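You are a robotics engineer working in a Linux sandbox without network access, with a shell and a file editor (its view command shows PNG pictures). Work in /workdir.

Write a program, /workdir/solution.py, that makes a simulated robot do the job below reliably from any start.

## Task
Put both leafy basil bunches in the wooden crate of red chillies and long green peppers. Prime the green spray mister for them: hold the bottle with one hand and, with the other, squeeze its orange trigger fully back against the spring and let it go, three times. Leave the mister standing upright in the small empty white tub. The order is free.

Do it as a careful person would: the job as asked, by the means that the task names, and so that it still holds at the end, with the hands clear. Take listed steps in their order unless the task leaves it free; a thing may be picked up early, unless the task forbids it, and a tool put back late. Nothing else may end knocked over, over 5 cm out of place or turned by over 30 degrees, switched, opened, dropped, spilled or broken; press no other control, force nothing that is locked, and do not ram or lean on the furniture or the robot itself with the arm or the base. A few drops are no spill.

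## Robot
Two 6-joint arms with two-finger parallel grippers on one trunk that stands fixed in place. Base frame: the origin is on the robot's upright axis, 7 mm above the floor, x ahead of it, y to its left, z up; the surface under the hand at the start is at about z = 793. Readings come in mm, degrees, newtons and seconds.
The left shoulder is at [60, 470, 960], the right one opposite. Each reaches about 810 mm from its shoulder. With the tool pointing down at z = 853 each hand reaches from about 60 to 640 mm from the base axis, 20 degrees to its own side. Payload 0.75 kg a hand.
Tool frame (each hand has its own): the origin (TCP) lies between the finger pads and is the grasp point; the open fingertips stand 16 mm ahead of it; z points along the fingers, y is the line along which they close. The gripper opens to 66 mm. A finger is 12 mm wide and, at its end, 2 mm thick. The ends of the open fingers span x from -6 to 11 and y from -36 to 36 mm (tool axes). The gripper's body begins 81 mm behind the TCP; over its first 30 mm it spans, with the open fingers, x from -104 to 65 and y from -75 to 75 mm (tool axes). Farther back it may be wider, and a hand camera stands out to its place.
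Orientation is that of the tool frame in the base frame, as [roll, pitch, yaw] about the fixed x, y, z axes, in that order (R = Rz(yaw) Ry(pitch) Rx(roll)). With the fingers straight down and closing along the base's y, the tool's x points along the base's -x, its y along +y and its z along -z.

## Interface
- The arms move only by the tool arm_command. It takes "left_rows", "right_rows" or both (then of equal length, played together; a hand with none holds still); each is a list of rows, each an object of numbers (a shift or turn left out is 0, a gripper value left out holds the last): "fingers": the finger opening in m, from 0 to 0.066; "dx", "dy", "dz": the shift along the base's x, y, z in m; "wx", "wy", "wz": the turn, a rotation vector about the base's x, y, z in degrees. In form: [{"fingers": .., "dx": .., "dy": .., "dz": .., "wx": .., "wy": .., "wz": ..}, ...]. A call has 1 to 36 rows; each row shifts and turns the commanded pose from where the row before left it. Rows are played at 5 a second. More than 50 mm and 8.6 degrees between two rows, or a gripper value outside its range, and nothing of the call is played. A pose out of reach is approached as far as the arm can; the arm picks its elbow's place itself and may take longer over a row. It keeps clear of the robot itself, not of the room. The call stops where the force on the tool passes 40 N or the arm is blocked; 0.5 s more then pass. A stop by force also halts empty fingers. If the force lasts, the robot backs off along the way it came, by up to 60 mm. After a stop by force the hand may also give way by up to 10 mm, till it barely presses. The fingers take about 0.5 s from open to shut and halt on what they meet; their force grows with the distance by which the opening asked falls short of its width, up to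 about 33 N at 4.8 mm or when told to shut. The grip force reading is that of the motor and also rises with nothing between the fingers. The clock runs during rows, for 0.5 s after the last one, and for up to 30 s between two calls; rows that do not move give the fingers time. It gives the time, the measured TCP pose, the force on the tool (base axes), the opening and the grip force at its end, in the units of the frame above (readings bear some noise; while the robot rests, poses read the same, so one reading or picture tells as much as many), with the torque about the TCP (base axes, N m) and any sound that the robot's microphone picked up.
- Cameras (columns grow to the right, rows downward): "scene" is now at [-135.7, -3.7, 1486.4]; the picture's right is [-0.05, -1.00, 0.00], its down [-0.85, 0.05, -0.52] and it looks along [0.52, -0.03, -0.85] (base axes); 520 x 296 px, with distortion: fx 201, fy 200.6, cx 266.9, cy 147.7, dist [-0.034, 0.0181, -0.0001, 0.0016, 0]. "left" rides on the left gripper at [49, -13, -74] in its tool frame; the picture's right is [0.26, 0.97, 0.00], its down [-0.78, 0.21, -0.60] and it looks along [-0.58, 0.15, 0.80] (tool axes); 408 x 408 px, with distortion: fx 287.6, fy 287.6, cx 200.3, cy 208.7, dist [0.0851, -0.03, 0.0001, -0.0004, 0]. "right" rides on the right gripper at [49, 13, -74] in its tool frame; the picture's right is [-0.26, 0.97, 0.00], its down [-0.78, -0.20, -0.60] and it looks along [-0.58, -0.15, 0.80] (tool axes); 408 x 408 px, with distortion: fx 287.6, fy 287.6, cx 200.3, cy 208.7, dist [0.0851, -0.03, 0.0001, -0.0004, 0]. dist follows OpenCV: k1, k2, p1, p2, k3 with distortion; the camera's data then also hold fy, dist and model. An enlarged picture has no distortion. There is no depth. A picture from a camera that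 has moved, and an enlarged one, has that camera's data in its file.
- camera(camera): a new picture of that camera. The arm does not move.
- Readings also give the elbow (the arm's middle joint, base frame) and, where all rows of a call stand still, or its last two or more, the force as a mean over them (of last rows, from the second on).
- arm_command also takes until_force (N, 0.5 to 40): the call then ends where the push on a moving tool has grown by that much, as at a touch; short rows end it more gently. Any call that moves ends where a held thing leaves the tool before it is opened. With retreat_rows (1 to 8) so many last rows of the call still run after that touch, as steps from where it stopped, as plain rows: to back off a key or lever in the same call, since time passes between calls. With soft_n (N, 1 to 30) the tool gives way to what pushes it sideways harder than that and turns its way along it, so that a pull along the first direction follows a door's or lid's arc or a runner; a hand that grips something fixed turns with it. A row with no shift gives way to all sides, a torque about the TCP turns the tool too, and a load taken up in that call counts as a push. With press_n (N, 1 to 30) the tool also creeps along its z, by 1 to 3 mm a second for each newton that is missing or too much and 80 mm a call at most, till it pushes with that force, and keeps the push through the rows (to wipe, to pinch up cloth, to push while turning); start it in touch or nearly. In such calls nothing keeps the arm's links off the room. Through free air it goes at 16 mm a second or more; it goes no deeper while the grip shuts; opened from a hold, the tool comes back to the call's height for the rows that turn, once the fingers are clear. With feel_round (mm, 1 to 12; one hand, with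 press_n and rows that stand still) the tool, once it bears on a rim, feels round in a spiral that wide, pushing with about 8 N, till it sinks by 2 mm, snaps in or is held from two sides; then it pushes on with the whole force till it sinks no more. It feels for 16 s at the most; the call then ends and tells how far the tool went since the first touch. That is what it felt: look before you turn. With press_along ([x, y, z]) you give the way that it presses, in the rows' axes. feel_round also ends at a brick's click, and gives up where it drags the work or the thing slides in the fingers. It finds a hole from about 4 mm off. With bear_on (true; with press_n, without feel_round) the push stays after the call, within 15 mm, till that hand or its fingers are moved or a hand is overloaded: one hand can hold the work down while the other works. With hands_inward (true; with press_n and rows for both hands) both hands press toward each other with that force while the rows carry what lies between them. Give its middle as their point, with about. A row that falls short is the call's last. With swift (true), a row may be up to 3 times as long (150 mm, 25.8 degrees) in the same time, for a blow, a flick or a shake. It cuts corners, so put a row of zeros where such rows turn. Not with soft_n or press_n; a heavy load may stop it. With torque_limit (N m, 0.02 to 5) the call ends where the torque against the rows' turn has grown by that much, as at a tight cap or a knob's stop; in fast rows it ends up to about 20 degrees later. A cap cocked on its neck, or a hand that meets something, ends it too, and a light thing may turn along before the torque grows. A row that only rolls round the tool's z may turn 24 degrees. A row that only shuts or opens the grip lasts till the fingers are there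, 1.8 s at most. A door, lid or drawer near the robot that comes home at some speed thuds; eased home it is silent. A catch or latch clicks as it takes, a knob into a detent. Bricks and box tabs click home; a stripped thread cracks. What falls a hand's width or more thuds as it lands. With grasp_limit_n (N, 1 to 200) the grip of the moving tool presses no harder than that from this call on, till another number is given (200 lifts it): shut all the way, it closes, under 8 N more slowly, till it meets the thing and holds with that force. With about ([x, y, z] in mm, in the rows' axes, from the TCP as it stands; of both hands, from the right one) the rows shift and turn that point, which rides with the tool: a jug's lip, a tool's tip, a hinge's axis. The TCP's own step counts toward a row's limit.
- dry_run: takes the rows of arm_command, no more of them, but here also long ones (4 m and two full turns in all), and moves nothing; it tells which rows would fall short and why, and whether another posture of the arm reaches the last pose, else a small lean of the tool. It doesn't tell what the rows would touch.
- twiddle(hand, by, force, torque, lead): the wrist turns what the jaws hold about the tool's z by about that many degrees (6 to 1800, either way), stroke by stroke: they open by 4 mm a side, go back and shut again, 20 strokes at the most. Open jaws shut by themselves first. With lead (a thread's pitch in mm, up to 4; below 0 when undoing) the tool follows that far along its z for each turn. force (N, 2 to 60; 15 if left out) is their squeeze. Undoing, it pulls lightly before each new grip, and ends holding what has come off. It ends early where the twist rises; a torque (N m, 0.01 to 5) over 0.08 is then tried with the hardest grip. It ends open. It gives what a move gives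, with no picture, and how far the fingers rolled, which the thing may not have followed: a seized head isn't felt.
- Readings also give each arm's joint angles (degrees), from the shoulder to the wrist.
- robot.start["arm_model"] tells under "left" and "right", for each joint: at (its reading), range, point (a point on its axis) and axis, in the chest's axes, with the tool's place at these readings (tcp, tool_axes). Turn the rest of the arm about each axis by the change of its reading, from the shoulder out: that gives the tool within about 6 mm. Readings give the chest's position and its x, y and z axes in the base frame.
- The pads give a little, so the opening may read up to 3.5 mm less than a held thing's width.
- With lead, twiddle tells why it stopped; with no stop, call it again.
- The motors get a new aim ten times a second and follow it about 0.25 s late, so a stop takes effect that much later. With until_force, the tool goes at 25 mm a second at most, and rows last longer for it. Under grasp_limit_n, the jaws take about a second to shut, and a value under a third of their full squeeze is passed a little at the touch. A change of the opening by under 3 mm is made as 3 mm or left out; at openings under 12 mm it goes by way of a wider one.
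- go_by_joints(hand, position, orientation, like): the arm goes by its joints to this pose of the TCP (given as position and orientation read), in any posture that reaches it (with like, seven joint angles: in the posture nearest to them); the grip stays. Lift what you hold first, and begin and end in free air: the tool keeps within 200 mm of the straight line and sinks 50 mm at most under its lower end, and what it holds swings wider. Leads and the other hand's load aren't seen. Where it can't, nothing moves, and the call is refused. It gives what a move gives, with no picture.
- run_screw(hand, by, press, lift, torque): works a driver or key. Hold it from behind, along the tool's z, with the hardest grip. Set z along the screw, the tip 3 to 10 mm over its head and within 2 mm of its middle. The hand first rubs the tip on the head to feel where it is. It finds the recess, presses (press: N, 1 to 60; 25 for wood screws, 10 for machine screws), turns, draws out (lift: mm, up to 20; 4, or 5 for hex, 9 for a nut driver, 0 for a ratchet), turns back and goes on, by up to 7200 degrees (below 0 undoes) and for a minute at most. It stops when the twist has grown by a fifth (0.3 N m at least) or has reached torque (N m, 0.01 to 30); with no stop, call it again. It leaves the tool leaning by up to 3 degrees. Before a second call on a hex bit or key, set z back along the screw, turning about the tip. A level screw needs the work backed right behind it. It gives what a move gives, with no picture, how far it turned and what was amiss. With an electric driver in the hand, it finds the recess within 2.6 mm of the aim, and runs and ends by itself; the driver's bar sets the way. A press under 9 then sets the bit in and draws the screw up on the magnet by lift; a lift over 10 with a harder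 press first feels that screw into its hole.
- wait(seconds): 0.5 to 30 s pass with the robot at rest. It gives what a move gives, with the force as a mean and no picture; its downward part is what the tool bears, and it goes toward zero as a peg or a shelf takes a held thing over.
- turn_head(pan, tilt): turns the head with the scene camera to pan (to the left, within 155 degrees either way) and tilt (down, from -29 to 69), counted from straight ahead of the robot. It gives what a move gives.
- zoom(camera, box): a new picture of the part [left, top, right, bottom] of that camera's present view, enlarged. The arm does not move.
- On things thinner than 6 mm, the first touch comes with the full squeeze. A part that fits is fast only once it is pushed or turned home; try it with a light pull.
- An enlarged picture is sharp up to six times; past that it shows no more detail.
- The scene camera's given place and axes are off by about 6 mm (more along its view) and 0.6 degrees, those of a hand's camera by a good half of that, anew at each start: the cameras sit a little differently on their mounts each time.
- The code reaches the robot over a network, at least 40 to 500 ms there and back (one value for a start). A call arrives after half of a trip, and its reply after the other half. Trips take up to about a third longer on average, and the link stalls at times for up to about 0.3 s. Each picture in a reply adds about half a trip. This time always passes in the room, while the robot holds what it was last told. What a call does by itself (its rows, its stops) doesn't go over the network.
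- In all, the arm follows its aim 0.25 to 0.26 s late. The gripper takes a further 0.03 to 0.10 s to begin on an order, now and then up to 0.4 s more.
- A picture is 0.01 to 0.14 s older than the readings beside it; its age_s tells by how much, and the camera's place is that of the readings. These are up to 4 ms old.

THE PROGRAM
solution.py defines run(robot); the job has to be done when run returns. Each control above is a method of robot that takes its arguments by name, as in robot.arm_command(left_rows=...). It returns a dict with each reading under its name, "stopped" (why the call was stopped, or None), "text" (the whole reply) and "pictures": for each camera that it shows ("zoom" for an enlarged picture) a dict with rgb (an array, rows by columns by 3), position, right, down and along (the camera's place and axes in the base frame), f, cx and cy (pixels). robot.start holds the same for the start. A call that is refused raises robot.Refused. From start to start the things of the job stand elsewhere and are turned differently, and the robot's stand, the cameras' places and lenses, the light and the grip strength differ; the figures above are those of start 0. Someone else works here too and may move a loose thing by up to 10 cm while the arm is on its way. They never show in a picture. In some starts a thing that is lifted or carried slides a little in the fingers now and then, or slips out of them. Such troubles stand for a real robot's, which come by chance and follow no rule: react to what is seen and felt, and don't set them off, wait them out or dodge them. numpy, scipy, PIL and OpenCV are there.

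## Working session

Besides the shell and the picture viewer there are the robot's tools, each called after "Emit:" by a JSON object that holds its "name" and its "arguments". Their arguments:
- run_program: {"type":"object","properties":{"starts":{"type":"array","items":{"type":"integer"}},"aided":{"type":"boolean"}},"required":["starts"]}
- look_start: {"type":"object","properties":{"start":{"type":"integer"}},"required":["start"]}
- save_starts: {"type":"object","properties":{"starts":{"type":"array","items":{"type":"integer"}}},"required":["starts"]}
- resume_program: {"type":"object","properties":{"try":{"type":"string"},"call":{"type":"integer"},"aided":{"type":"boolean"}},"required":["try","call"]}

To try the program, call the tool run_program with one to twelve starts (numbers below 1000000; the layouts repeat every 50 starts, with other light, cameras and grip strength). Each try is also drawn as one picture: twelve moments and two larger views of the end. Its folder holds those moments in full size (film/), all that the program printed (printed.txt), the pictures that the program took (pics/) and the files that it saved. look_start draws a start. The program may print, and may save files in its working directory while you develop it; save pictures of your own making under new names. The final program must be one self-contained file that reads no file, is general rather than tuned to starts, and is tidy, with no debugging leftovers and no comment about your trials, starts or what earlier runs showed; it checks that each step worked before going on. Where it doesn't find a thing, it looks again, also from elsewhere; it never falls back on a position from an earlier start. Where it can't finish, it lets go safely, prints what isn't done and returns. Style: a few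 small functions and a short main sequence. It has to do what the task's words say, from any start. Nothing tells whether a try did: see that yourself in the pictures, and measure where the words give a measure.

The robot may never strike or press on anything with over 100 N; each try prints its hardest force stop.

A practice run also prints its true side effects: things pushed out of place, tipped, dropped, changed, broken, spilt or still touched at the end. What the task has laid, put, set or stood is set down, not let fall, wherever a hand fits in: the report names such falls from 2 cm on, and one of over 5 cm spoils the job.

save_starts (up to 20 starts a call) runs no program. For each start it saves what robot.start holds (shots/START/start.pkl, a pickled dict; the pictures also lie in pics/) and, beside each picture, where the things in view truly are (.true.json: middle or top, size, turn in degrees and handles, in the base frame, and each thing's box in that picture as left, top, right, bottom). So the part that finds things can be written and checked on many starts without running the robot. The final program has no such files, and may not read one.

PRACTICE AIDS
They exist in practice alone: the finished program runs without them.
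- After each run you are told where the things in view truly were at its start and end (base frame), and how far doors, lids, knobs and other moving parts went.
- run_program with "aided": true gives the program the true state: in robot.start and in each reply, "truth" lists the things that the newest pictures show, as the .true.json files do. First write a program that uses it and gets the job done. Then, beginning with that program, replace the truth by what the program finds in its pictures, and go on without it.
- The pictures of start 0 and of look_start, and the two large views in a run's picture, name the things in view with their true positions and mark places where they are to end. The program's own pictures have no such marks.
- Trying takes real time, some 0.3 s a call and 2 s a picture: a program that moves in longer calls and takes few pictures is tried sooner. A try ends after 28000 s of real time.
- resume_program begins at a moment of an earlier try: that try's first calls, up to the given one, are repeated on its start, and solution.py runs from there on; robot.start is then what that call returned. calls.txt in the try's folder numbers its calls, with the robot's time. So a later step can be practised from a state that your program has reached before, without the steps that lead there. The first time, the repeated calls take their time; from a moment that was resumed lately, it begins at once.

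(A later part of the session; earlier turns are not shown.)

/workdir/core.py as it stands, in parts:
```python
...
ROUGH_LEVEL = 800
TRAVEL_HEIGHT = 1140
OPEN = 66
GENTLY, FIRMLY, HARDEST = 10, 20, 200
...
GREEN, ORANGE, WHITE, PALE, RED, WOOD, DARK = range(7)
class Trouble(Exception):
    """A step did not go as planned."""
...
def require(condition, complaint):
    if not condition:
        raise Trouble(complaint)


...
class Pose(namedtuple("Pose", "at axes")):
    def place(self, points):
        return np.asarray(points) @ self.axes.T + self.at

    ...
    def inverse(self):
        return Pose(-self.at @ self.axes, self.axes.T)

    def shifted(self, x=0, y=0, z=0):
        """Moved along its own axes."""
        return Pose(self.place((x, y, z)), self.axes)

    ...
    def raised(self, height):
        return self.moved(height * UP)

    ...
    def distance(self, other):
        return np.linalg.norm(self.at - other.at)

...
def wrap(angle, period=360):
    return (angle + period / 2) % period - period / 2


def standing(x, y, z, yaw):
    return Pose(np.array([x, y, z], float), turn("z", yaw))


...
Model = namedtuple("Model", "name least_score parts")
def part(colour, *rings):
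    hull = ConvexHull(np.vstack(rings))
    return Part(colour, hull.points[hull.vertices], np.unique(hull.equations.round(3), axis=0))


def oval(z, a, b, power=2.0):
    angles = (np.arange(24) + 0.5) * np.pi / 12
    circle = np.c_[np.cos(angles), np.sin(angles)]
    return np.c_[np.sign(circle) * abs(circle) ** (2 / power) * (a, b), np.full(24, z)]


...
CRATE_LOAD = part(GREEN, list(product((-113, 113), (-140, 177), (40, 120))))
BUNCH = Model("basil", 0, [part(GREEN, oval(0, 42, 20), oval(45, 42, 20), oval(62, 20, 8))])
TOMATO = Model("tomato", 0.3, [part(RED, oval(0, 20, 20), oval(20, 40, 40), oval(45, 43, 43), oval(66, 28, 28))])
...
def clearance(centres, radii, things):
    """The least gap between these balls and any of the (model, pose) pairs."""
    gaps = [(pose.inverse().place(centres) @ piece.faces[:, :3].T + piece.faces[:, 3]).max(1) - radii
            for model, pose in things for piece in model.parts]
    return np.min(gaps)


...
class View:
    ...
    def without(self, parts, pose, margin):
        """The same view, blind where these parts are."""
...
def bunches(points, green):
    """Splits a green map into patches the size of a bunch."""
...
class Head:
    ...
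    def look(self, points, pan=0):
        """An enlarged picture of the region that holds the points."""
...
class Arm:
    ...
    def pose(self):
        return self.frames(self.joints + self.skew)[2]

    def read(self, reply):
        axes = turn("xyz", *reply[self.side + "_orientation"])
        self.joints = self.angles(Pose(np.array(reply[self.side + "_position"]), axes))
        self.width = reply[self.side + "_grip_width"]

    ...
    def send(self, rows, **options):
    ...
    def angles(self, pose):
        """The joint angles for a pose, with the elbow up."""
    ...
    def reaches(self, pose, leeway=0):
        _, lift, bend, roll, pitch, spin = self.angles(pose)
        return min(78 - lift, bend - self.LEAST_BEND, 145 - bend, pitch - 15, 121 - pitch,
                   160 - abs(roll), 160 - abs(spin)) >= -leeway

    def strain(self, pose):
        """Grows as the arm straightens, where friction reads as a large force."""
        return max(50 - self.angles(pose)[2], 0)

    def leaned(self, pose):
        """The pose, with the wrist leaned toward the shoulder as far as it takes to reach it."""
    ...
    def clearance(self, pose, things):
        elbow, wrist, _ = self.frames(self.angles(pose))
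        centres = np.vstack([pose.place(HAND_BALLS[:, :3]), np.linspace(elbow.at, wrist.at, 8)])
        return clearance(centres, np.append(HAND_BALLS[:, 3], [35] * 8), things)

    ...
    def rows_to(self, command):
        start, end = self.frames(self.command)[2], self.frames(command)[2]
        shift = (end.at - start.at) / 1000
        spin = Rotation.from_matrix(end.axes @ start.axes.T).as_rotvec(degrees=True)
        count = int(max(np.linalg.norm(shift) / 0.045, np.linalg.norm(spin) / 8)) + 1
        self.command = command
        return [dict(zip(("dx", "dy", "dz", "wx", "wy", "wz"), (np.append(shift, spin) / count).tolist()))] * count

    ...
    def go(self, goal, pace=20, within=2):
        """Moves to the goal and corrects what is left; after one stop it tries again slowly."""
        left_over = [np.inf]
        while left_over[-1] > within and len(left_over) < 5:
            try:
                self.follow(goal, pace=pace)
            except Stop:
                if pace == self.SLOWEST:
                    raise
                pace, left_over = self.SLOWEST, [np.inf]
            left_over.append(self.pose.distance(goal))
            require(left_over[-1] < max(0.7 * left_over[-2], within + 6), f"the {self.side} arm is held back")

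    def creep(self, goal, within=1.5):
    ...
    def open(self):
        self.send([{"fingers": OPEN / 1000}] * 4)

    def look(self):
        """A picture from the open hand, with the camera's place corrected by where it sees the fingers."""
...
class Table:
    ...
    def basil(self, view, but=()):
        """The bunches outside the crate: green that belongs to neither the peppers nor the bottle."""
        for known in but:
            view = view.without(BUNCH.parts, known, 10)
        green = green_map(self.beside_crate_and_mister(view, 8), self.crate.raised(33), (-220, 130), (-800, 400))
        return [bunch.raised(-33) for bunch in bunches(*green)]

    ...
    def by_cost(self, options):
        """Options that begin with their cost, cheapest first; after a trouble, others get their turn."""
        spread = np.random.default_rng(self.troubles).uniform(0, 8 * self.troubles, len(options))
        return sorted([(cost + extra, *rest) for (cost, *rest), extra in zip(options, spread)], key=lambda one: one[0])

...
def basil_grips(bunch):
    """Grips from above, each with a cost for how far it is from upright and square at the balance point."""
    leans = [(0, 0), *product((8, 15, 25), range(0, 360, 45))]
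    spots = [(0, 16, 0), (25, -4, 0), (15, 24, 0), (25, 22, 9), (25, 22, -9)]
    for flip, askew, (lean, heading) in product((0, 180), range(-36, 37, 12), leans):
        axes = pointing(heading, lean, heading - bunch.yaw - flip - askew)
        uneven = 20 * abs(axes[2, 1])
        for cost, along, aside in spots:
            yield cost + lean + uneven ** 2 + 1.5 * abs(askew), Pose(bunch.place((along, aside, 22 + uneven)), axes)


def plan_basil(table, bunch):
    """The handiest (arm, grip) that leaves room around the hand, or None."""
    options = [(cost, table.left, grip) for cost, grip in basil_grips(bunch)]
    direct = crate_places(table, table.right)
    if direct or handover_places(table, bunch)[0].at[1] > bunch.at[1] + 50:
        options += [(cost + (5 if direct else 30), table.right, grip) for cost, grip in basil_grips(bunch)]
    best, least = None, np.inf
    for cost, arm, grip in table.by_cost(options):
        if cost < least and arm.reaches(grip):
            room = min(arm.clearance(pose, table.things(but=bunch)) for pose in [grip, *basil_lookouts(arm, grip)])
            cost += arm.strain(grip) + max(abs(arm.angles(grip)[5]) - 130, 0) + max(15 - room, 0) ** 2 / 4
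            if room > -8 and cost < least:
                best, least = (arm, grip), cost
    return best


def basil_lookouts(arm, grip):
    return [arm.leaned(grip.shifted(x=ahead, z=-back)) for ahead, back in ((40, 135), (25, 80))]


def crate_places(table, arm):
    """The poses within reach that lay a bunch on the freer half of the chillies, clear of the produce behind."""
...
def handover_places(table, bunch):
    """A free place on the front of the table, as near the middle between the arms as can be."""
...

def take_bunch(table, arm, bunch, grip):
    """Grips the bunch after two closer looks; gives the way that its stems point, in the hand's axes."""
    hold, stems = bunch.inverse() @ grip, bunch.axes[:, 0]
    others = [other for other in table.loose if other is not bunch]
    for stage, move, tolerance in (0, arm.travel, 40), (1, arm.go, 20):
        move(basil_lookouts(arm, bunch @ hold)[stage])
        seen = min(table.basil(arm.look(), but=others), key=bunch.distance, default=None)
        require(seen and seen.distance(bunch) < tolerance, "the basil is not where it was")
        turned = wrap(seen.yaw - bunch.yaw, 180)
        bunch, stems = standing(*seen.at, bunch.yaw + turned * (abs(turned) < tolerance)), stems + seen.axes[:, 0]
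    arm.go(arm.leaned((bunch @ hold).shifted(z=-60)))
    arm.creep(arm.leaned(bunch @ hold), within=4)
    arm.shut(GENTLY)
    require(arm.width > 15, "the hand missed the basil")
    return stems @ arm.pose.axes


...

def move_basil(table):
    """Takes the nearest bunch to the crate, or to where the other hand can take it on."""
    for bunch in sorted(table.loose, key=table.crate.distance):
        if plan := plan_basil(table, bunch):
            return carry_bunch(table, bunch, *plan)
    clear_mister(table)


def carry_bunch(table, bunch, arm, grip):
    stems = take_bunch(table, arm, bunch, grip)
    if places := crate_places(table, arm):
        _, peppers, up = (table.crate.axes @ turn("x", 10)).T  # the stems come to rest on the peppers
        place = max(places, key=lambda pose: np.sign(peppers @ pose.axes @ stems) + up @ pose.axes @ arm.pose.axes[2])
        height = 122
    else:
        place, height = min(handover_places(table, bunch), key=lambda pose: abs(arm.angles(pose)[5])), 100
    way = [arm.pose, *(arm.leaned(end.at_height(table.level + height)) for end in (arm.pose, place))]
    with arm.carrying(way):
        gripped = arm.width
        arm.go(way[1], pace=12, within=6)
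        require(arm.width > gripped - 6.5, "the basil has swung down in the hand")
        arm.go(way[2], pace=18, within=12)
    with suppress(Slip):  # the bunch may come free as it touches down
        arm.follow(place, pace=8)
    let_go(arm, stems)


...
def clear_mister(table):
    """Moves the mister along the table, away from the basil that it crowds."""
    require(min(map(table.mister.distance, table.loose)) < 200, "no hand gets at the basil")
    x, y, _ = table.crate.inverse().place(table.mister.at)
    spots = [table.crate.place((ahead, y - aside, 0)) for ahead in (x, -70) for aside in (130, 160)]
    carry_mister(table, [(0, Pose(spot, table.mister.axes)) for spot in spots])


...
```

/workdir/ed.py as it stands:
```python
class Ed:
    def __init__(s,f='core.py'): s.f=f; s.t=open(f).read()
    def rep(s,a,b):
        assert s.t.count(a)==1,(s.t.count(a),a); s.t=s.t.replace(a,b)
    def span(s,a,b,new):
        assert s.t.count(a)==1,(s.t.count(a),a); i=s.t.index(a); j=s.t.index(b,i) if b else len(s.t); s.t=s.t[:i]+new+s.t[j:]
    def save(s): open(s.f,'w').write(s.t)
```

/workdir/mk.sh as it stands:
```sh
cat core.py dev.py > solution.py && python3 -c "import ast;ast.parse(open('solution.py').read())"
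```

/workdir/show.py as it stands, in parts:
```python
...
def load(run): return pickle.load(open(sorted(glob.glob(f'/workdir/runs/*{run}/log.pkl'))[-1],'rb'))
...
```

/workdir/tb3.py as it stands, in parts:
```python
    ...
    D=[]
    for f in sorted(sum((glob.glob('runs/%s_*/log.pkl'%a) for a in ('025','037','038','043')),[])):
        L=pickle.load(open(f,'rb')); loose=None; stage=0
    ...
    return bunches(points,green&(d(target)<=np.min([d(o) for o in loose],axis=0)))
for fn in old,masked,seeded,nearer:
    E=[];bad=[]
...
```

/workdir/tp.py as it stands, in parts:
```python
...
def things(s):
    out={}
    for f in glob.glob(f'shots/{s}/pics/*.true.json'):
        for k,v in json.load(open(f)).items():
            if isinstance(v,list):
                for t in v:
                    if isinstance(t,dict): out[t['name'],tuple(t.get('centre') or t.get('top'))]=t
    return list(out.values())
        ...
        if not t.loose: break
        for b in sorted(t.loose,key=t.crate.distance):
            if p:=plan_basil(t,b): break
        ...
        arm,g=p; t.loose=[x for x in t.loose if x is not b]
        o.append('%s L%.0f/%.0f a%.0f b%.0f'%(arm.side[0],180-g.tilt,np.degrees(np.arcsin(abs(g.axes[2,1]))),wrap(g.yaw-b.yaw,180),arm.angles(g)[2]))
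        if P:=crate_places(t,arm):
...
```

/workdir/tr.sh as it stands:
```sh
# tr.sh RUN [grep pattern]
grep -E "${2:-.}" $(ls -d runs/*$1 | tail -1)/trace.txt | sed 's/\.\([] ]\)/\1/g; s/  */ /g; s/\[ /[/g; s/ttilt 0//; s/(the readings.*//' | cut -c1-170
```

```bash
cd /workdir; ls runs/044_start154/film | tr '\n' ' '; for s in 154 162 168; do sh tr.sh 044_start$s "held basil|shut|basil v" | sed -n '2,22p' | grep -v "water\|basil v[0-9]*$" | head -20; echo; done
```

```text
00_0s.png 01_19s.png 02_43s.png 03_61s.png 04_89s.png 05_114s.png 06_142s.png 07_181s.png 08_234s.png 09_277s.png 10_351s.png 11_435s.png [31 69s] basil v9 | [275 -95 802] -91 ERR [-14 -6] -10 112 | [294 -6 802] 2 ERR [-25 -2] 1 113
[36 87s] basil v11 | [306 -3 802] 4 ERR [-13 0] 3 113
[38 89s] basil v12 | [301 -4 802] 8 ERR [-18 -1] 7 113
[45 99s] held basil [314 -3 819] [5 2 -17] tilt 0 foot 800.0 w 48.0
[45 99s] shut left w 48.0 [315 -2 822] lean 0 q [-62 57 54 0 70 110] 
[46 102s] held basil [314 -5 918] [5 2 -16] tilt 0 foot 898.0 w 48.0
[47 106s] held basil [405 175 927] [7 3 -15] tilt 17 foot 893.0 w 48.0
[48 109s] held basil [407 177 881] [7 3 -15] tilt 18 foot 846.0 w 47.9
[51 117s] held basil [386 193 949] [-26 11 66] tilt 10 foot 840.0 w 33.0
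[51 117s] shut left w 33.0 [386 195 950] lean 18 q [-48 25 84 19 69 29] 
[59 129s] basil v13 | [274 -95 802] -90 ERR [-14 -6] -9 112
[63 138s] basil v15 | [226 -527 802] -92 ERR [404 -122] -11 112 | [283 -81 802] 97 ERR [-27 4] 178 112 | [221 -451 802] 86 ERR [329 -115] 167 112
[66 141s] basil v16 | [227 -526 802] -85 ERR [405 -121] -4 112 | [284 -83 802] 105 ERR [-25 5] -174 112 | [225 -444 802] 96 ERR [323 -110] 177 112 | [227 -351 802] 94 ERR
[71 149s] held basil [285 -101 821] [-8 -2 -4] tilt 0 foot 800.0 w 53.3
[71 149s] shut left w 53.3 [289 -100 824] lean 25 q [-67 57 57 -5 41 10] 
[72 151s] held basil [286 -101 915] [-7 -2 -5] tilt 0 foot 893.0 w 53.3
[73 152s] held basil [287 -102 920] [-8 -1 -4] tilt 0 foot 899.0 w 53.3
[74 156s] held basil [334 169 932] [-9 -2 -4] tilt 9 foot 901.0 w 52.1
[75 159s] held basil [331 169 870] [-8 0 -21] tilt 13 foot 850.0 w 49.3
[78 168s] held basil [328 219 928] [-43 -0 47] tilt 13 foot 851.0 w 33.1

[31 70s] basil v9 | [338 -88 802] 125 ERR [-10 11] 13 112 | [338 113 802] -5 ERR [-28 -6] -0 113
[35 84s] basil v11 | [344 115 802] -7 ERR [-22 -3] -2 113
[37 86s] basil v12 | [343 116 802] -9 ERR [-23 -2] -4 113
[45 96s] held basil [359 108 823] [-5 5 -14] tilt 0 foot 801.0 w 50.5
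[45 96s] shut left w 50.5 [359 114 823] lean 0 q [-50 43 79 0 58 -41] 
[46 98s] held basil [358 107 925] [-4 4 -13] tilt 1 foot 901.0 w 49.1
[47 103s] held basil [473 282 928] [-5 -4 -13] tilt 18 foot 891.0 w 49.1
[48 105s] held basil [472 287 880] [-4 -4 -13] tilt 17 foot 845.0 w 49.1
[51 115s] held basil [452 303 952] [22 -13 71] tilt 13 foot 838.0 w 32.1
[51 115s] shut left w 32.1 [450 309 952] lean 18 q [-29 20 91 17 60 -126] 
[58 127s] basil v13 | [338 -88 802] 125 ERR [-10 11] 13 112
[62 136s] basil v15 | [342 -88 802] 116 ERR [-11 7] 4 112
[65 138s] basil v16 | [343 -87 802] 113 ERR [-11 6] 1 112
[72 148s] held basil [338 -79 827] [0 5 -3] tilt 0 foot 801.0 w 51.0
[72 148s] shut left w 51.0 [339 -73 825] lean 16 q [-63 62 45 2 58 3] 
[73 150s] held basil [335 -80 918] [1 6 -2] tilt 1 foot 891.0 w 50.8
[74 151s] held basil [338 -78 924] [1 6 -2] tilt 1 foot 897.0 w 50.8
[75 156s] held basil [405 286 938] [1 -0 -2] tilt 8 foot 903.0 w 50.8
[76 157s] held basil [397 286 924] [2 0 -3] tilt 8 foot 890.0 w 50.8
[77 160s] held basil [400 284 873] [-6 0 -20] tilt 22 foot 844.0 w 47.1

[31 68s] basil v9 | [331 -121 797] 6 ERR [-32 3] -10 112 | [314 11 797] 1 ERR [-32 -3] -3 113
[35 77s] basil v11 | [329 11 797] -0 ERR [-17 -4] -4 113
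[37 79s] basil v12 | [330 10 797] -0 ERR [-16 -5] -4 113
[42 86s] held basil [343 18 816] [-2 -4 -16] tilt 0 foot 794.0 w 51.1
[42 86s] shut left w 51.1 [344 11 816] lean 0 q [-58 58 53 -0 69 -58] 
[43 89s] held basil [344 18 918] [-2 -5 -15] tilt 0 foot 896.0 w 50.7
[44 94s] held basil [414 213 927] [-1 4 -17] tilt 19 foot 891.0 w 50.7
[45 96s] held basil [412 216 876] [3 4 -19] tilt 25 foot 834.0 w 50.7
[48 104s] held basil [388 228 949] [35 38 62] tilt 68 foot 806.0 w 31.8
[48 104s] shut left w 31.8 [391 222 950] lean 18 q [-45 22 88 19 67 -152] 
[56 118s] basil v13 | [330 -121 797] 6 ERR [-32 4] -10 112
[60 126s] basil v15 | [343 -120 797] 11 ERR [-20 1] -5 112
[63 129s] basil v16 | [342 -120 797] 12 ERR [-20 2] -4 112
[69 136s] held basil [359 -115 818] [-3 -1 -5] tilt 0 foot 794.0 w 52.5
[69 136s] shut right w 52.5 [358 -118 817] lean 0 q [50 43 80 0 56 38] 
[70 139s] held basil [359 -114 896] [-3 -1 -5] tilt 0 foot 872.0 w 52.2
[71 141s] held basil [340 12 897] [-4 -1 -6] tilt 1 foot 874.0 w 52.2
[72 144s] held basil [340 14 823] [-4 -1 -5] tilt 0 foot 800.0 w 52.2
[75 154s] held basil [368 14 893] [25 -3 70] tilt 0 foot 794.0 w 31.1
[75 154s] shut right w 31.1 [368 11 893] lean 0 q [57 62 29 0 88 58] 
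```

```bash
cd /workdir && cat sg.py; python3 sg.py 044_start154:15 044_start154:16 044_start154:13 044_start154:18 044_start162:18 044_start161:18
```

```text
"""sg.py run:id ... : views with green mask"""
from show import *
ims=[]
for a in sys.argv[1:]:
    r,i=a.split(':'); L=load(r); im=pic(L,int(i)); v=View(L['views'][int(i)][2])
    cs,_=cv2.findContours((v.colours[GREEN]>0.3).astype(np.uint8),cv2.RETR_LIST,1); cv2.drawContours(im,cs,-1,(255,0,255),1)
    cv2.putText(im,r,(3,30),0,.5,(0,255,255),1); ims.append(im)
cols=min(len(ims),3 if len(ims)<7 else 4); mont(ims,cols,scale=min(1,1500/cols/max(i.shape[1] for i in ims)))
```

View /workdir/view/m.png

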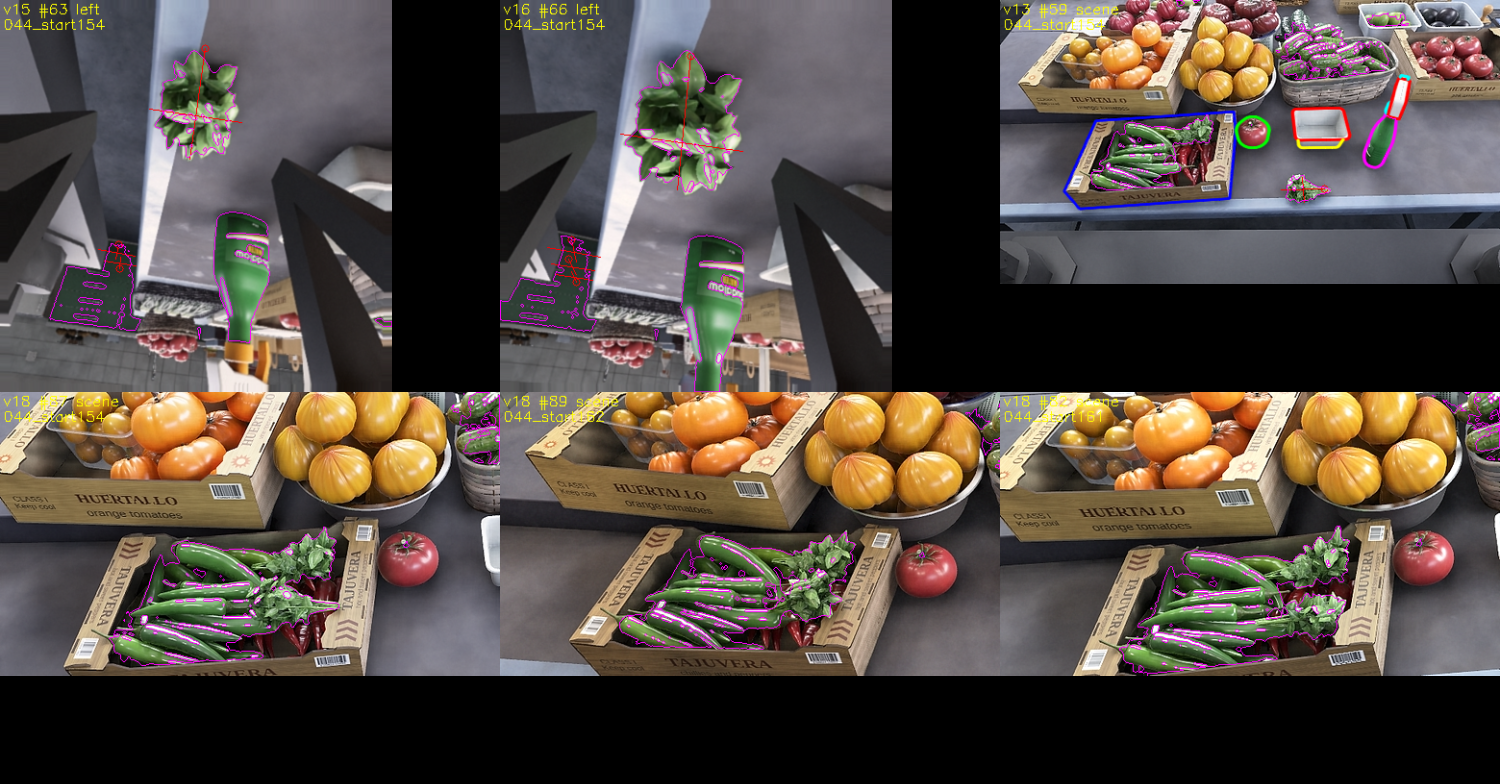

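View /workdir/runs/044_start162/film.png

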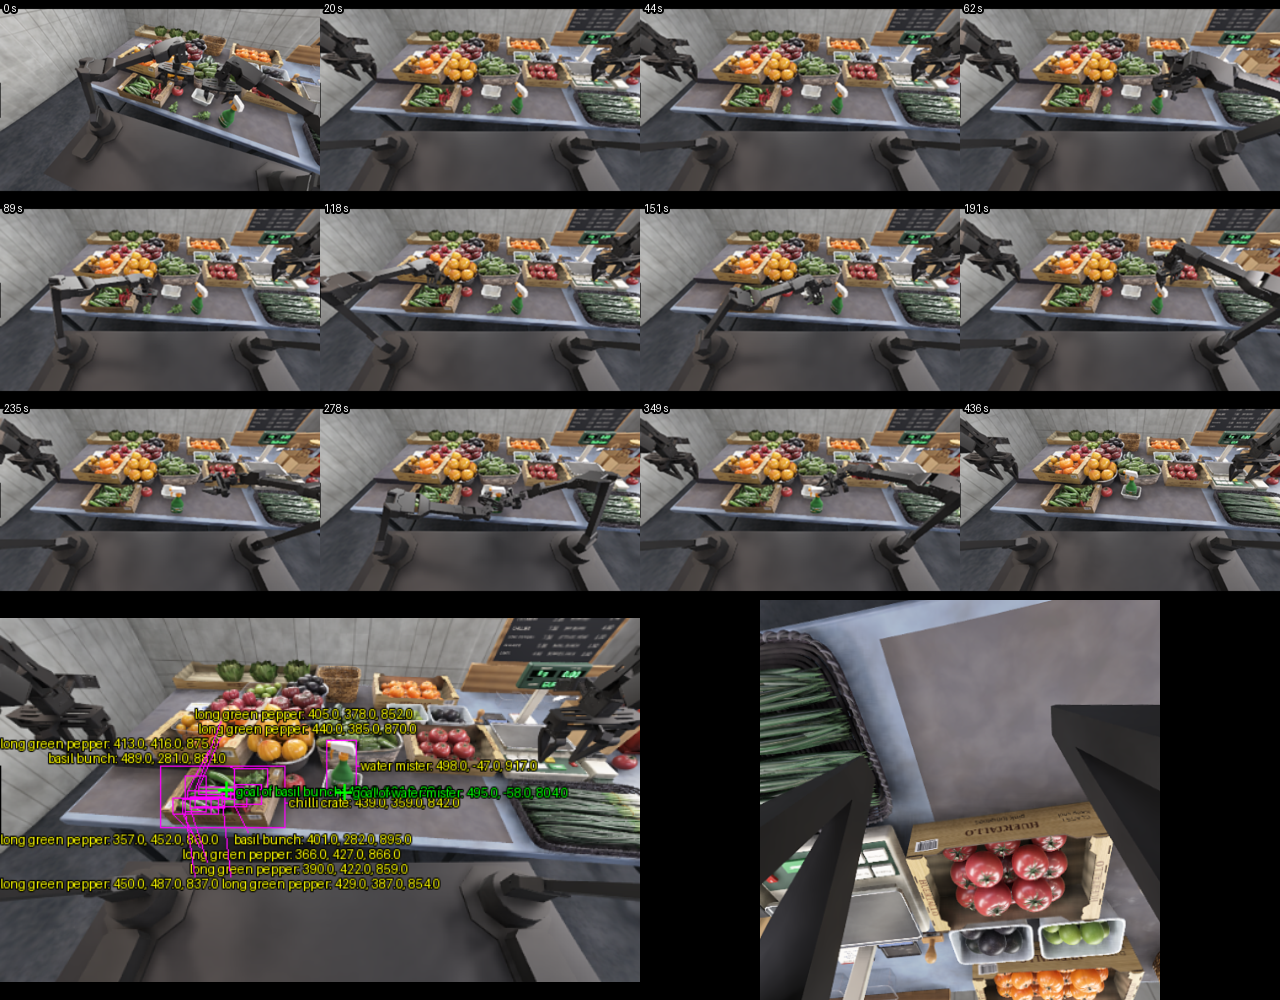

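```bash
cd /workdir && python3 - <<'E'
import json,glob
d=json.load(open(glob.glob('shots/0/pics/*scene.true.json')[0]))
for k,v in d.items():
    if isinstance(v,list):
        for t in v:
            if isinstance(t,dict) and any(w in t['name'] for w in('chilli crate','tub','basil')): print(t)
    else: print(k,str(v)[:600])
from tp import *
X=[ (t.crate.inverse().place(b.at)[0]) for t in map(table_of,range(40)) for b in t.loose]
print(np.sort(X)[:6],np.sort(X)[-4:])
E
```

```text
time_s 0.0
{'name': 'basil bunch', 'centre': [318.0, -17.0, 829.0], 'size': [113.0, 60.0, 72.0], 'yaw': -2.0, 'tilt': 0, 'foot_top_z': [793.0, 866.0], 'box': [257, 129, 271, 151]}
{'name': 'chilli crate', 'centre': [377.0, 231.0, 834.0], 'size': [364.0, 243.0, 82.0], 'yaw': -92.0, 'tilt': 0, 'foot_top_z': [793.0, 875.0], 'box': [147, 98, 248, 157]}
{'name': 'basil bunch', 'centre': [293.0, -118.0, 822.0], 'size': [112.0, 60.0, 57.0], 'yaw': -89.0, 'tilt': 0, 'foot_top_z': [793.0, 850.0], 'box': [275, 133, 302, 149]}
{'name': 'small serving tub', 'top': [455.0, -172.0, 796.0], 'size': [100.0, 70.0], 'yaw': -92.0}
[-122. -122. -122. -120. -117. -113.] [-50. -50. -44. -31.]
```

```bash
cd /workdir && python3 - <<'E'
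import cv2,numpy as np,glob
ims=[]
for f in sorted(glob.glob('runs/044_*/film.png'))[:6]:
    im=cv2.imread(f)[620:980,:640]; g=(im[...,1]>200)&(im[...,2]<60)&(im[...,0]<100)
    r=int(np.median(np.nonzero(g)[0])); ims.append(cv2.resize(im[r-16:r+16,200:640],None,fx=2.5,fy=2.5,interpolation=cv2.INTER_CUBIC))
cv2.imwrite('view/m.png',np.vstack(ims))
E
```

```text
(no output)
```

View /workdir/view/m.png

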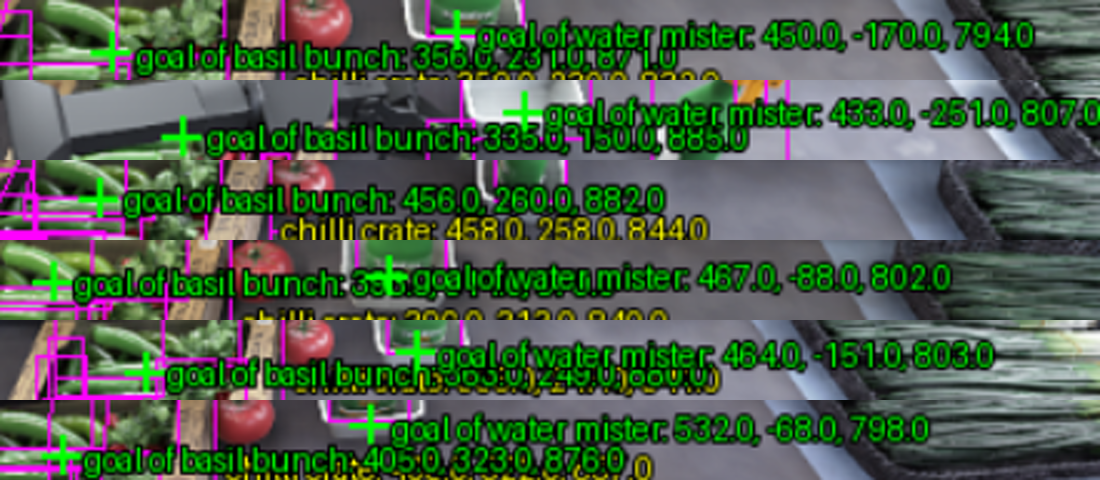

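```bash
cd /workdir && sed -i "s/('025','037','038','043')/('025','037','038','043','044')/" tb3.py && rm hv.pkl && python3 - <<'E'
exec(open('tb3.py').read().split('for fn in')[0])
for fn in old,masked,nearer:
    E=[];bad=[];rev=[]
    for name,v,crate,loose,target,true in D:
        t=min(true,key=target.distance)
        if t.shifted(-20).distance(target)>30: continue
        s=min(fn(v,crate,loose,target),key=target.distance,default=None)
        e=[*(t.inverse().place(s.at)[:2]+(20,0)),wrap(s.yaw-t.yaw,180),wrap(target.yaw-t.yaw,180)]; E.append(e)
        if abs(e[0])>15 or abs(e[1])>12 or abs(e[2])>18: bad.append(name+str(np.array(e)))
        if abs(wrap(s.yaw-t.yaw))>90: rev.append(name.replace('_start','/'))
    E=np.array(E); ok=abs(E[:,2])<30
    print(fn.__name__,len(E),np.mean(E[ok],0).round(1).tolist(),np.std(E[ok],0).round(1).tolist(),np.std(E[ok,2]*.7+E[ok,3]*.3).round(1),bad,'REV',rev)
print('head rev',[name for name,v,crate,loose,target,true in D if (t:=min(true,key=target.distance)).shifted(-20).distance(target)<30 and abs(wrap(target.yaw-t.yaw))>90])
E
python3 tp.py | sed 's/ in([0-9]*)[^|]*/ IN /g' | paste - - | cut -c1-190
```

```text
old 309 [2.7, -0.5, -3.0, -3.5] [4.5, 3.2, 5.1, 7.5] 4.9 ['043_start123 v16[19.  4. -2. 13.]', '043_start127 v12[ 10. -21. -56.  -3.]', '043_start127 v15[  6. -28. -71.  -2.]', '043_start139 v23[ 18.  -7. -51. -66.]', '043_start139 v24[ 17.  -7. -54. -66.]', '044_start127 v12[ 10. -24. -59.  -2.]', '044_start127 v19[ -5. -25.  58.  -2.]', '044_start127 v20[  4.  -9. -37.  -2.]'] REV ['025/14 v16', '037/10 v16', '043/139 v15', '043/139 v16', '043/139 v23', '043/139 v24', '044/127 v19', '044/154 v15', '044/154 v16']
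masked 309 [2.7, -0.6, -2.9, -3.5] [4.5, 3.2, 5.3, 7.4] 5.2 ['043_start123 v16[19.  4. -2. 13.]', '043_start139 v23[ 18.  -7. -51. -66.]', '043_start139 v24[ 17.  -7. -54. -66.]', '044_start127 v19[  7.  -6. -50.  -2.]', '044_start127 v20[  9.  -7. -50.  -2.]'] REV ['025/14 v16', '037/10 v16', '037/28 v11', '037/28 v12', '038/78 v12', '043/139 v15', '043/139 v23', '043/139 v24', '044/127 v15', '044/127 v16', '044/127 v19', '044/154 v15', '044/154 v16']
nearer 309 [2.6, -0.7, -3.0, -3.5] [4.5, 3.3, 5.4, 7.4] 5.2 ['043_start123 v16[19.  4. -2. 13.]', '043_start139 v23[ 18.  -7. -51. -66.]', '043_start139 v24[ 17.  -7. -54. -66.]', '044_start127 v19[  3.  -7. -28.  -2.]', '044_start127 v20[  5.  -7. -34.  -2.]'] REV ['025/14 v16', '037/10 v16', '043/139 v23', '043/139 v24', '044/127 v11', '044/127 v12', '044/127 v19', '044/154 v15', '044/154 v16']
head rev []
0 l L0/0 a12 b49 IN | l L25/0 a0 b49 IN 	1 l L8/0 a-0 b50 IN | l L25/16 a3 b47 IN 
2 l L0/0 a0 b73 IN | l L0/0 a0 b46 IN 	3 l L0/0 a-0 b51 IN | l L15/11 a1 b34 IN 
4 l L0/0 a0 b53 IN | l L25/4 a1 b54 IN 	5 l L0/0 a-0 b64 IN | l L8/6 a0 b44 IN 
6 l L8/5 a0 b30 IN | r L0/0 a0 b107 IN 	7 l L8/0 a-0 b31 IN | r L0/0 a0 b111 IN 
8 l L0/0 a-0 b85 IN | l L0/0 a0 b40 IN 	9 l L0/0 a0 b74 IN | l L0/0 a0 b39 IN 
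10 l L0/0 a0 b67 IN | l L25/9 a-2 b41 IN 	11 l L0/0 a0 b69 IN | l L8/6 a0 b50 IN 
12 l L0/0 a0 b79 IN | l L15/6 a-1 b39 IN 	13 l L0/0 a0 b67 IN | r L0/0 a0 b73 over -0 | l L0/0 a0 b57 IN 
14 l L0/0 a0 b45 IN | r L0/0 a0 b69 over 0 | l L8/0 a0 b45 IN 	15 l L0/0 a0 b87 IN | l L0/0 a-0 b56 IN 
16 l L0/0 a-0 b37 IN | r L8/0 a-0 b87 over 180 | l L8/0 a-0 b36 IN 	17 l L8/6 a0 b31 IN | r L0/0 a0 b110 IN 
18 l L0/0 a0 b54 IN | r L0/0 a0 b79 over 0 | l L0/0 a0 b48 IN 	19 l L0/0 a0 b50 IN | r L8/4 a-0 b98 over -0 | l L0/0 a0 b43 IN 
20 l L0/0 a0 b49 IN | r L0/0 a0 b101 over 180 | l L0/0 a0 b45 IN 	21 l L8/1 a-0 b47 IN | r L0/0 a0 b92 over 0 | l L8/0 a0 b40 IN 
22 l L0/0 a0 b46 IN | r L0/0 a-0 b94 over -180 | l L8/0 a0 b36 IN 	23 l L0/0 a0 b43 IN | r L8/7 a0 b54 over -1 | l L8/6 a0 b42 IN 
24 l L0/0 a0 b69 IN | r L0/0 a0 b66 over -0 | l L8/0 a-0 b49 IN 	25 l L0/0 a-0 b82 IN | l L0/0 a-0 b57 IN 
26 r L0/0 a0 b95 IN | r L0/0 a0 b108 IN 	27 l L15/6 a-23 b39 IN | r L0/0 a-0 b107 IN 
28 l L0/0 a0 b57 IN | r L0/0 a0 b59 over -0 | l L0/0 a0 b47 IN 	29 l L8/6 a0 b38 IN | r L0/0 a0 b91 IN 
30 l L0/0 a0 b51 IN | r L0/0 a0 b78 over -0 | l L0/0 a0 b44 IN 	31 l L0/0 a-0 b68 IN | l L8/1 a0 b49 IN 
32 l L0/0 a-0 b40 IN | r L0/0 a0 b96 over 0 | l L8/0 a0 b38 IN 	33 l L8/8 a0 b74 IN | l L0/0 a0 b46 IN 
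34 l L0/0 a0 b47 IN | r L0/0 a0 b93 over -0 | l L0/0 a0 b40 IN 	35 l L0/0 a0 b83 IN | l L0/0 a-0 b47 IN 
36 l L0/0 a0 b67 IN | r L0/0 a0 b64 over 0 | l L0/0 a0 b51 IN 	37 l L0/0 a0 b62 IN | r L0/0 a-0 b82 over -0 | l L0/0 a0 b52 IN 
38 l L0/0 a0 b73 IN | l L0/0 a0 b50 IN 	39 l L8/6 a-0 b34 IN | r L8/3 a0 b112 IN 
```

```bash
cd /workdir && python3 - <<'E'
from ed import Ed
e=Ed()
e.rep('''            require(left_over[-1] < max(0.7 * left_over[-2], within + 6), f"the {self.side} arm is held back")
''','''            if left_over[-1] > max(0.7 * left_over[-2], within + 6):
                self.send(self.rows_to(self.joints + self.heading * self.DRAG))  # stops pressing
                raise Trouble(f"the {self.side} arm is held back")
''')
e.rep('''BUNCH = Model("basil", 0, [part(GREEN, oval(0, 42, 20), oval(45, 42, 20), oval(62, 20, 8))])''',
      '''BUNCH = Model("heart of a bunch", 0, [part(GREEN, oval(0, 32, 16), oval(40, 32, 16), oval(60, 15, 6))])''')
e.rep('view.without(BUNCH.parts, known, 10)','view.without(BUNCH.parts, known, 15)')
e.rep('''        return [bunch.raised(-33) for bunch in bunches(*green)]''',
      '''        return [bunch.raised(-33) for bunch in bunches(*green) if self.crate.inverse().place(bunch.at)[0] > -TABLE_EDGE]''')
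e.rep('''TRAVEL_HEIGHT = 1140
''','''TABLE_EDGE = 145  # in front of the crate's middle
TRAVEL_HEIGHT = 1140
''')
e.rep('uneven ** 2 + 1.5 * abs(askew),','uneven ** 2 + askew ** 2 / 6,')
e.span('def plan_basil','def basil_lookouts','''def basil_options(table):
    """Each (cost, bunch, arm, grip) that would bring a bunch into the crate or nearer to it."""
    direct = crate_places(table, table.right)
    for bunch in table.loose:
        arms = [(0, table.left)]
        if direct or handover_places(table, bunch)[0].at[1] > bunch.at[1] + 50:
            arms.append((5 if direct else 30, table.right))
        for (arm_cost, arm), (grip_cost, grip) in product(arms, basil_grips(bunch)):
            yield arm_cost + grip_cost + bunch.distance(table.crate) / 3, bunch, arm, grip


def plan_basil(table):
    """The handiest (bunch, arm, grip) that leaves room around the hand, or None."""
    best, least = None, np.inf
    for cost, bunch, arm, grip in table.by_cost(list(basil_options(table))):
        if cost < least and arm.reaches(grip):
            room = min(arm.clearance(pose, table.things(but=bunch)) for pose in [grip, *basil_lookouts(arm, grip)])
            cost += arm.strain(grip) + max(abs(arm.angles(grip)[5]) - 130, 0) + max(15 - room, 0) ** 2 / 4
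            if room > -8 and cost < least:
                best, least = (bunch, arm, grip), cost
    return best


''')
e.span('def take_bunch','    arm.go(arm.leaned((bunch @ hold).shifted(z=-60)))','''def take_bunch(table, bunch, arm, grip):
    """Grips the bunch after two closer looks."""
    hold, others = bunch.inverse() @ grip, [other for other in table.loose if other is not bunch]
    for stage, move, tolerance in (0, arm.travel, 40), (1, arm.go, 20):
        move(basil_lookouts(arm, bunch @ hold)[stage])
        seen = min(table.basil(arm.look(), but=others), key=bunch.distance, default=None)
        require(seen and seen.distance(bunch) < tolerance, "the basil is not where it was")
        turned = wrap(seen.yaw - bunch.yaw, 180)
        bunch = standing(*seen.at, bunch.yaw + turned * (abs(turned) < tolerance))
''')
e.rep('''    return stems @ arm.pose.axes
''','')
e.span('def move_basil','    if places := crate_places','''def move_basil(table):
    """Takes a bunch to the crate, or to where the other hand can take it on."""
    if plan := plan_basil(table):
        carry_bunch(table, *plan)
    else:
        clear_mister(table)


def carry_bunch(table, bunch, arm, grip):
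    take_bunch(table, bunch, arm, grip)
    stems = bunch.axes[:, 0] @ grip.axes  # the way that they point, in the hand's axes
''')
e.save()
t=Ed('tp.py')
t.span('        for b in sorted','        o.append(\'%s L','''        if not (p:=plan_basil(t)): o.append('NONE'); break
        b,arm,g=p; far=b is not min(t.loose,key=t.crate.distance); t.loose=[x for x in t.loose if x is not b]
        if far: o.append('FAR')
''')
t.save()
E
sh mk.sh; python3 tp.py | sed 's/ in([0-9]*)[^|]*/ IN /g' | grep -E "FAR|^(0|27|6|7|17|26) |NONE|a-?[12][0-9]"
python3 - <<'E'
exec(open('/workdir/tb3.py').read().split('for fn in')[0].replace('o,10','o,15'))
for fn in masked,:
    E=[];bad=[]
    for name,v,crate,loose,target,true in D:
        t=min(true,key=target.distance)
        if t.shifted(-20).distance(target)>30: continue
        s=min(fn(v,crate,loose,target),key=target.distance,default=None)
        e=[*(t.inverse().place(s.at)[:2]+(20,0)),wrap(s.yaw-t.yaw,180),crate.inverse().place(s.at)[0],crate.inverse().place(target.at)[0]]; E.append(e)
        if abs(e[0])>15 or abs(e[1])>12 or abs(e[2])>18: bad.append(name+str(np.array(e)))
    E=np.array(E); ok=abs(E[:,2])<30
    print(fn.__name__,len(E),np.mean(E[ok],0).round(1).tolist(),np.std(E[ok],0).round(1).tolist(),E.min(0),bad)
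E
```

```text
0 l L0/0 a0 b47 IN | l L25/0 a0 b49 IN 
6 l L8/5 a0 b30 IN | r L0/0 a0 b107 IN 
7 l L8/0 a-0 b31 IN | r L0/0 a0 b111 IN 
17 l L8/6 a0 b31 IN | r L0/0 a0 b110 IN 
26 r L0/0 a0 b95 IN | r L0/0 a0 b108 IN 
27 l L15/11 a1 b39 IN | r L0/0 a-0 b107 IN 
masked 309 [2.7, -0.6, -2.9, -83.6, -91.2] [4.5, 3.2, 5.4, 21.4, 21.0] [  -7.   -8.  -54. -124. -136.] ['043_start123 v16[  19.    4.   -2.  -92. -100.]', '043_start139 v23[ 18.  -7. -51. -99. -87.]', '043_start139 v24[  17.   -7.  -54. -100.  -87.]', '044_start127 v19[  6.  -8. -54. -45. -52.]', '044_start127 v20[  9.  -7. -49. -42. -52.]']
```

```bash
cd /workdir && python3 - <<'E'
from ed import Ed
e=Ed()
e.rep(''' if self.crate.inverse().place(bunch.at)[0] > -TABLE_EDGE]''',']')
e.rep('''TABLE_EDGE = 145  # in front of the crate's middle
''','')
e.save()
E
sh mk.sh; cp core.py core_v7.py
```

```text
(no output)
```

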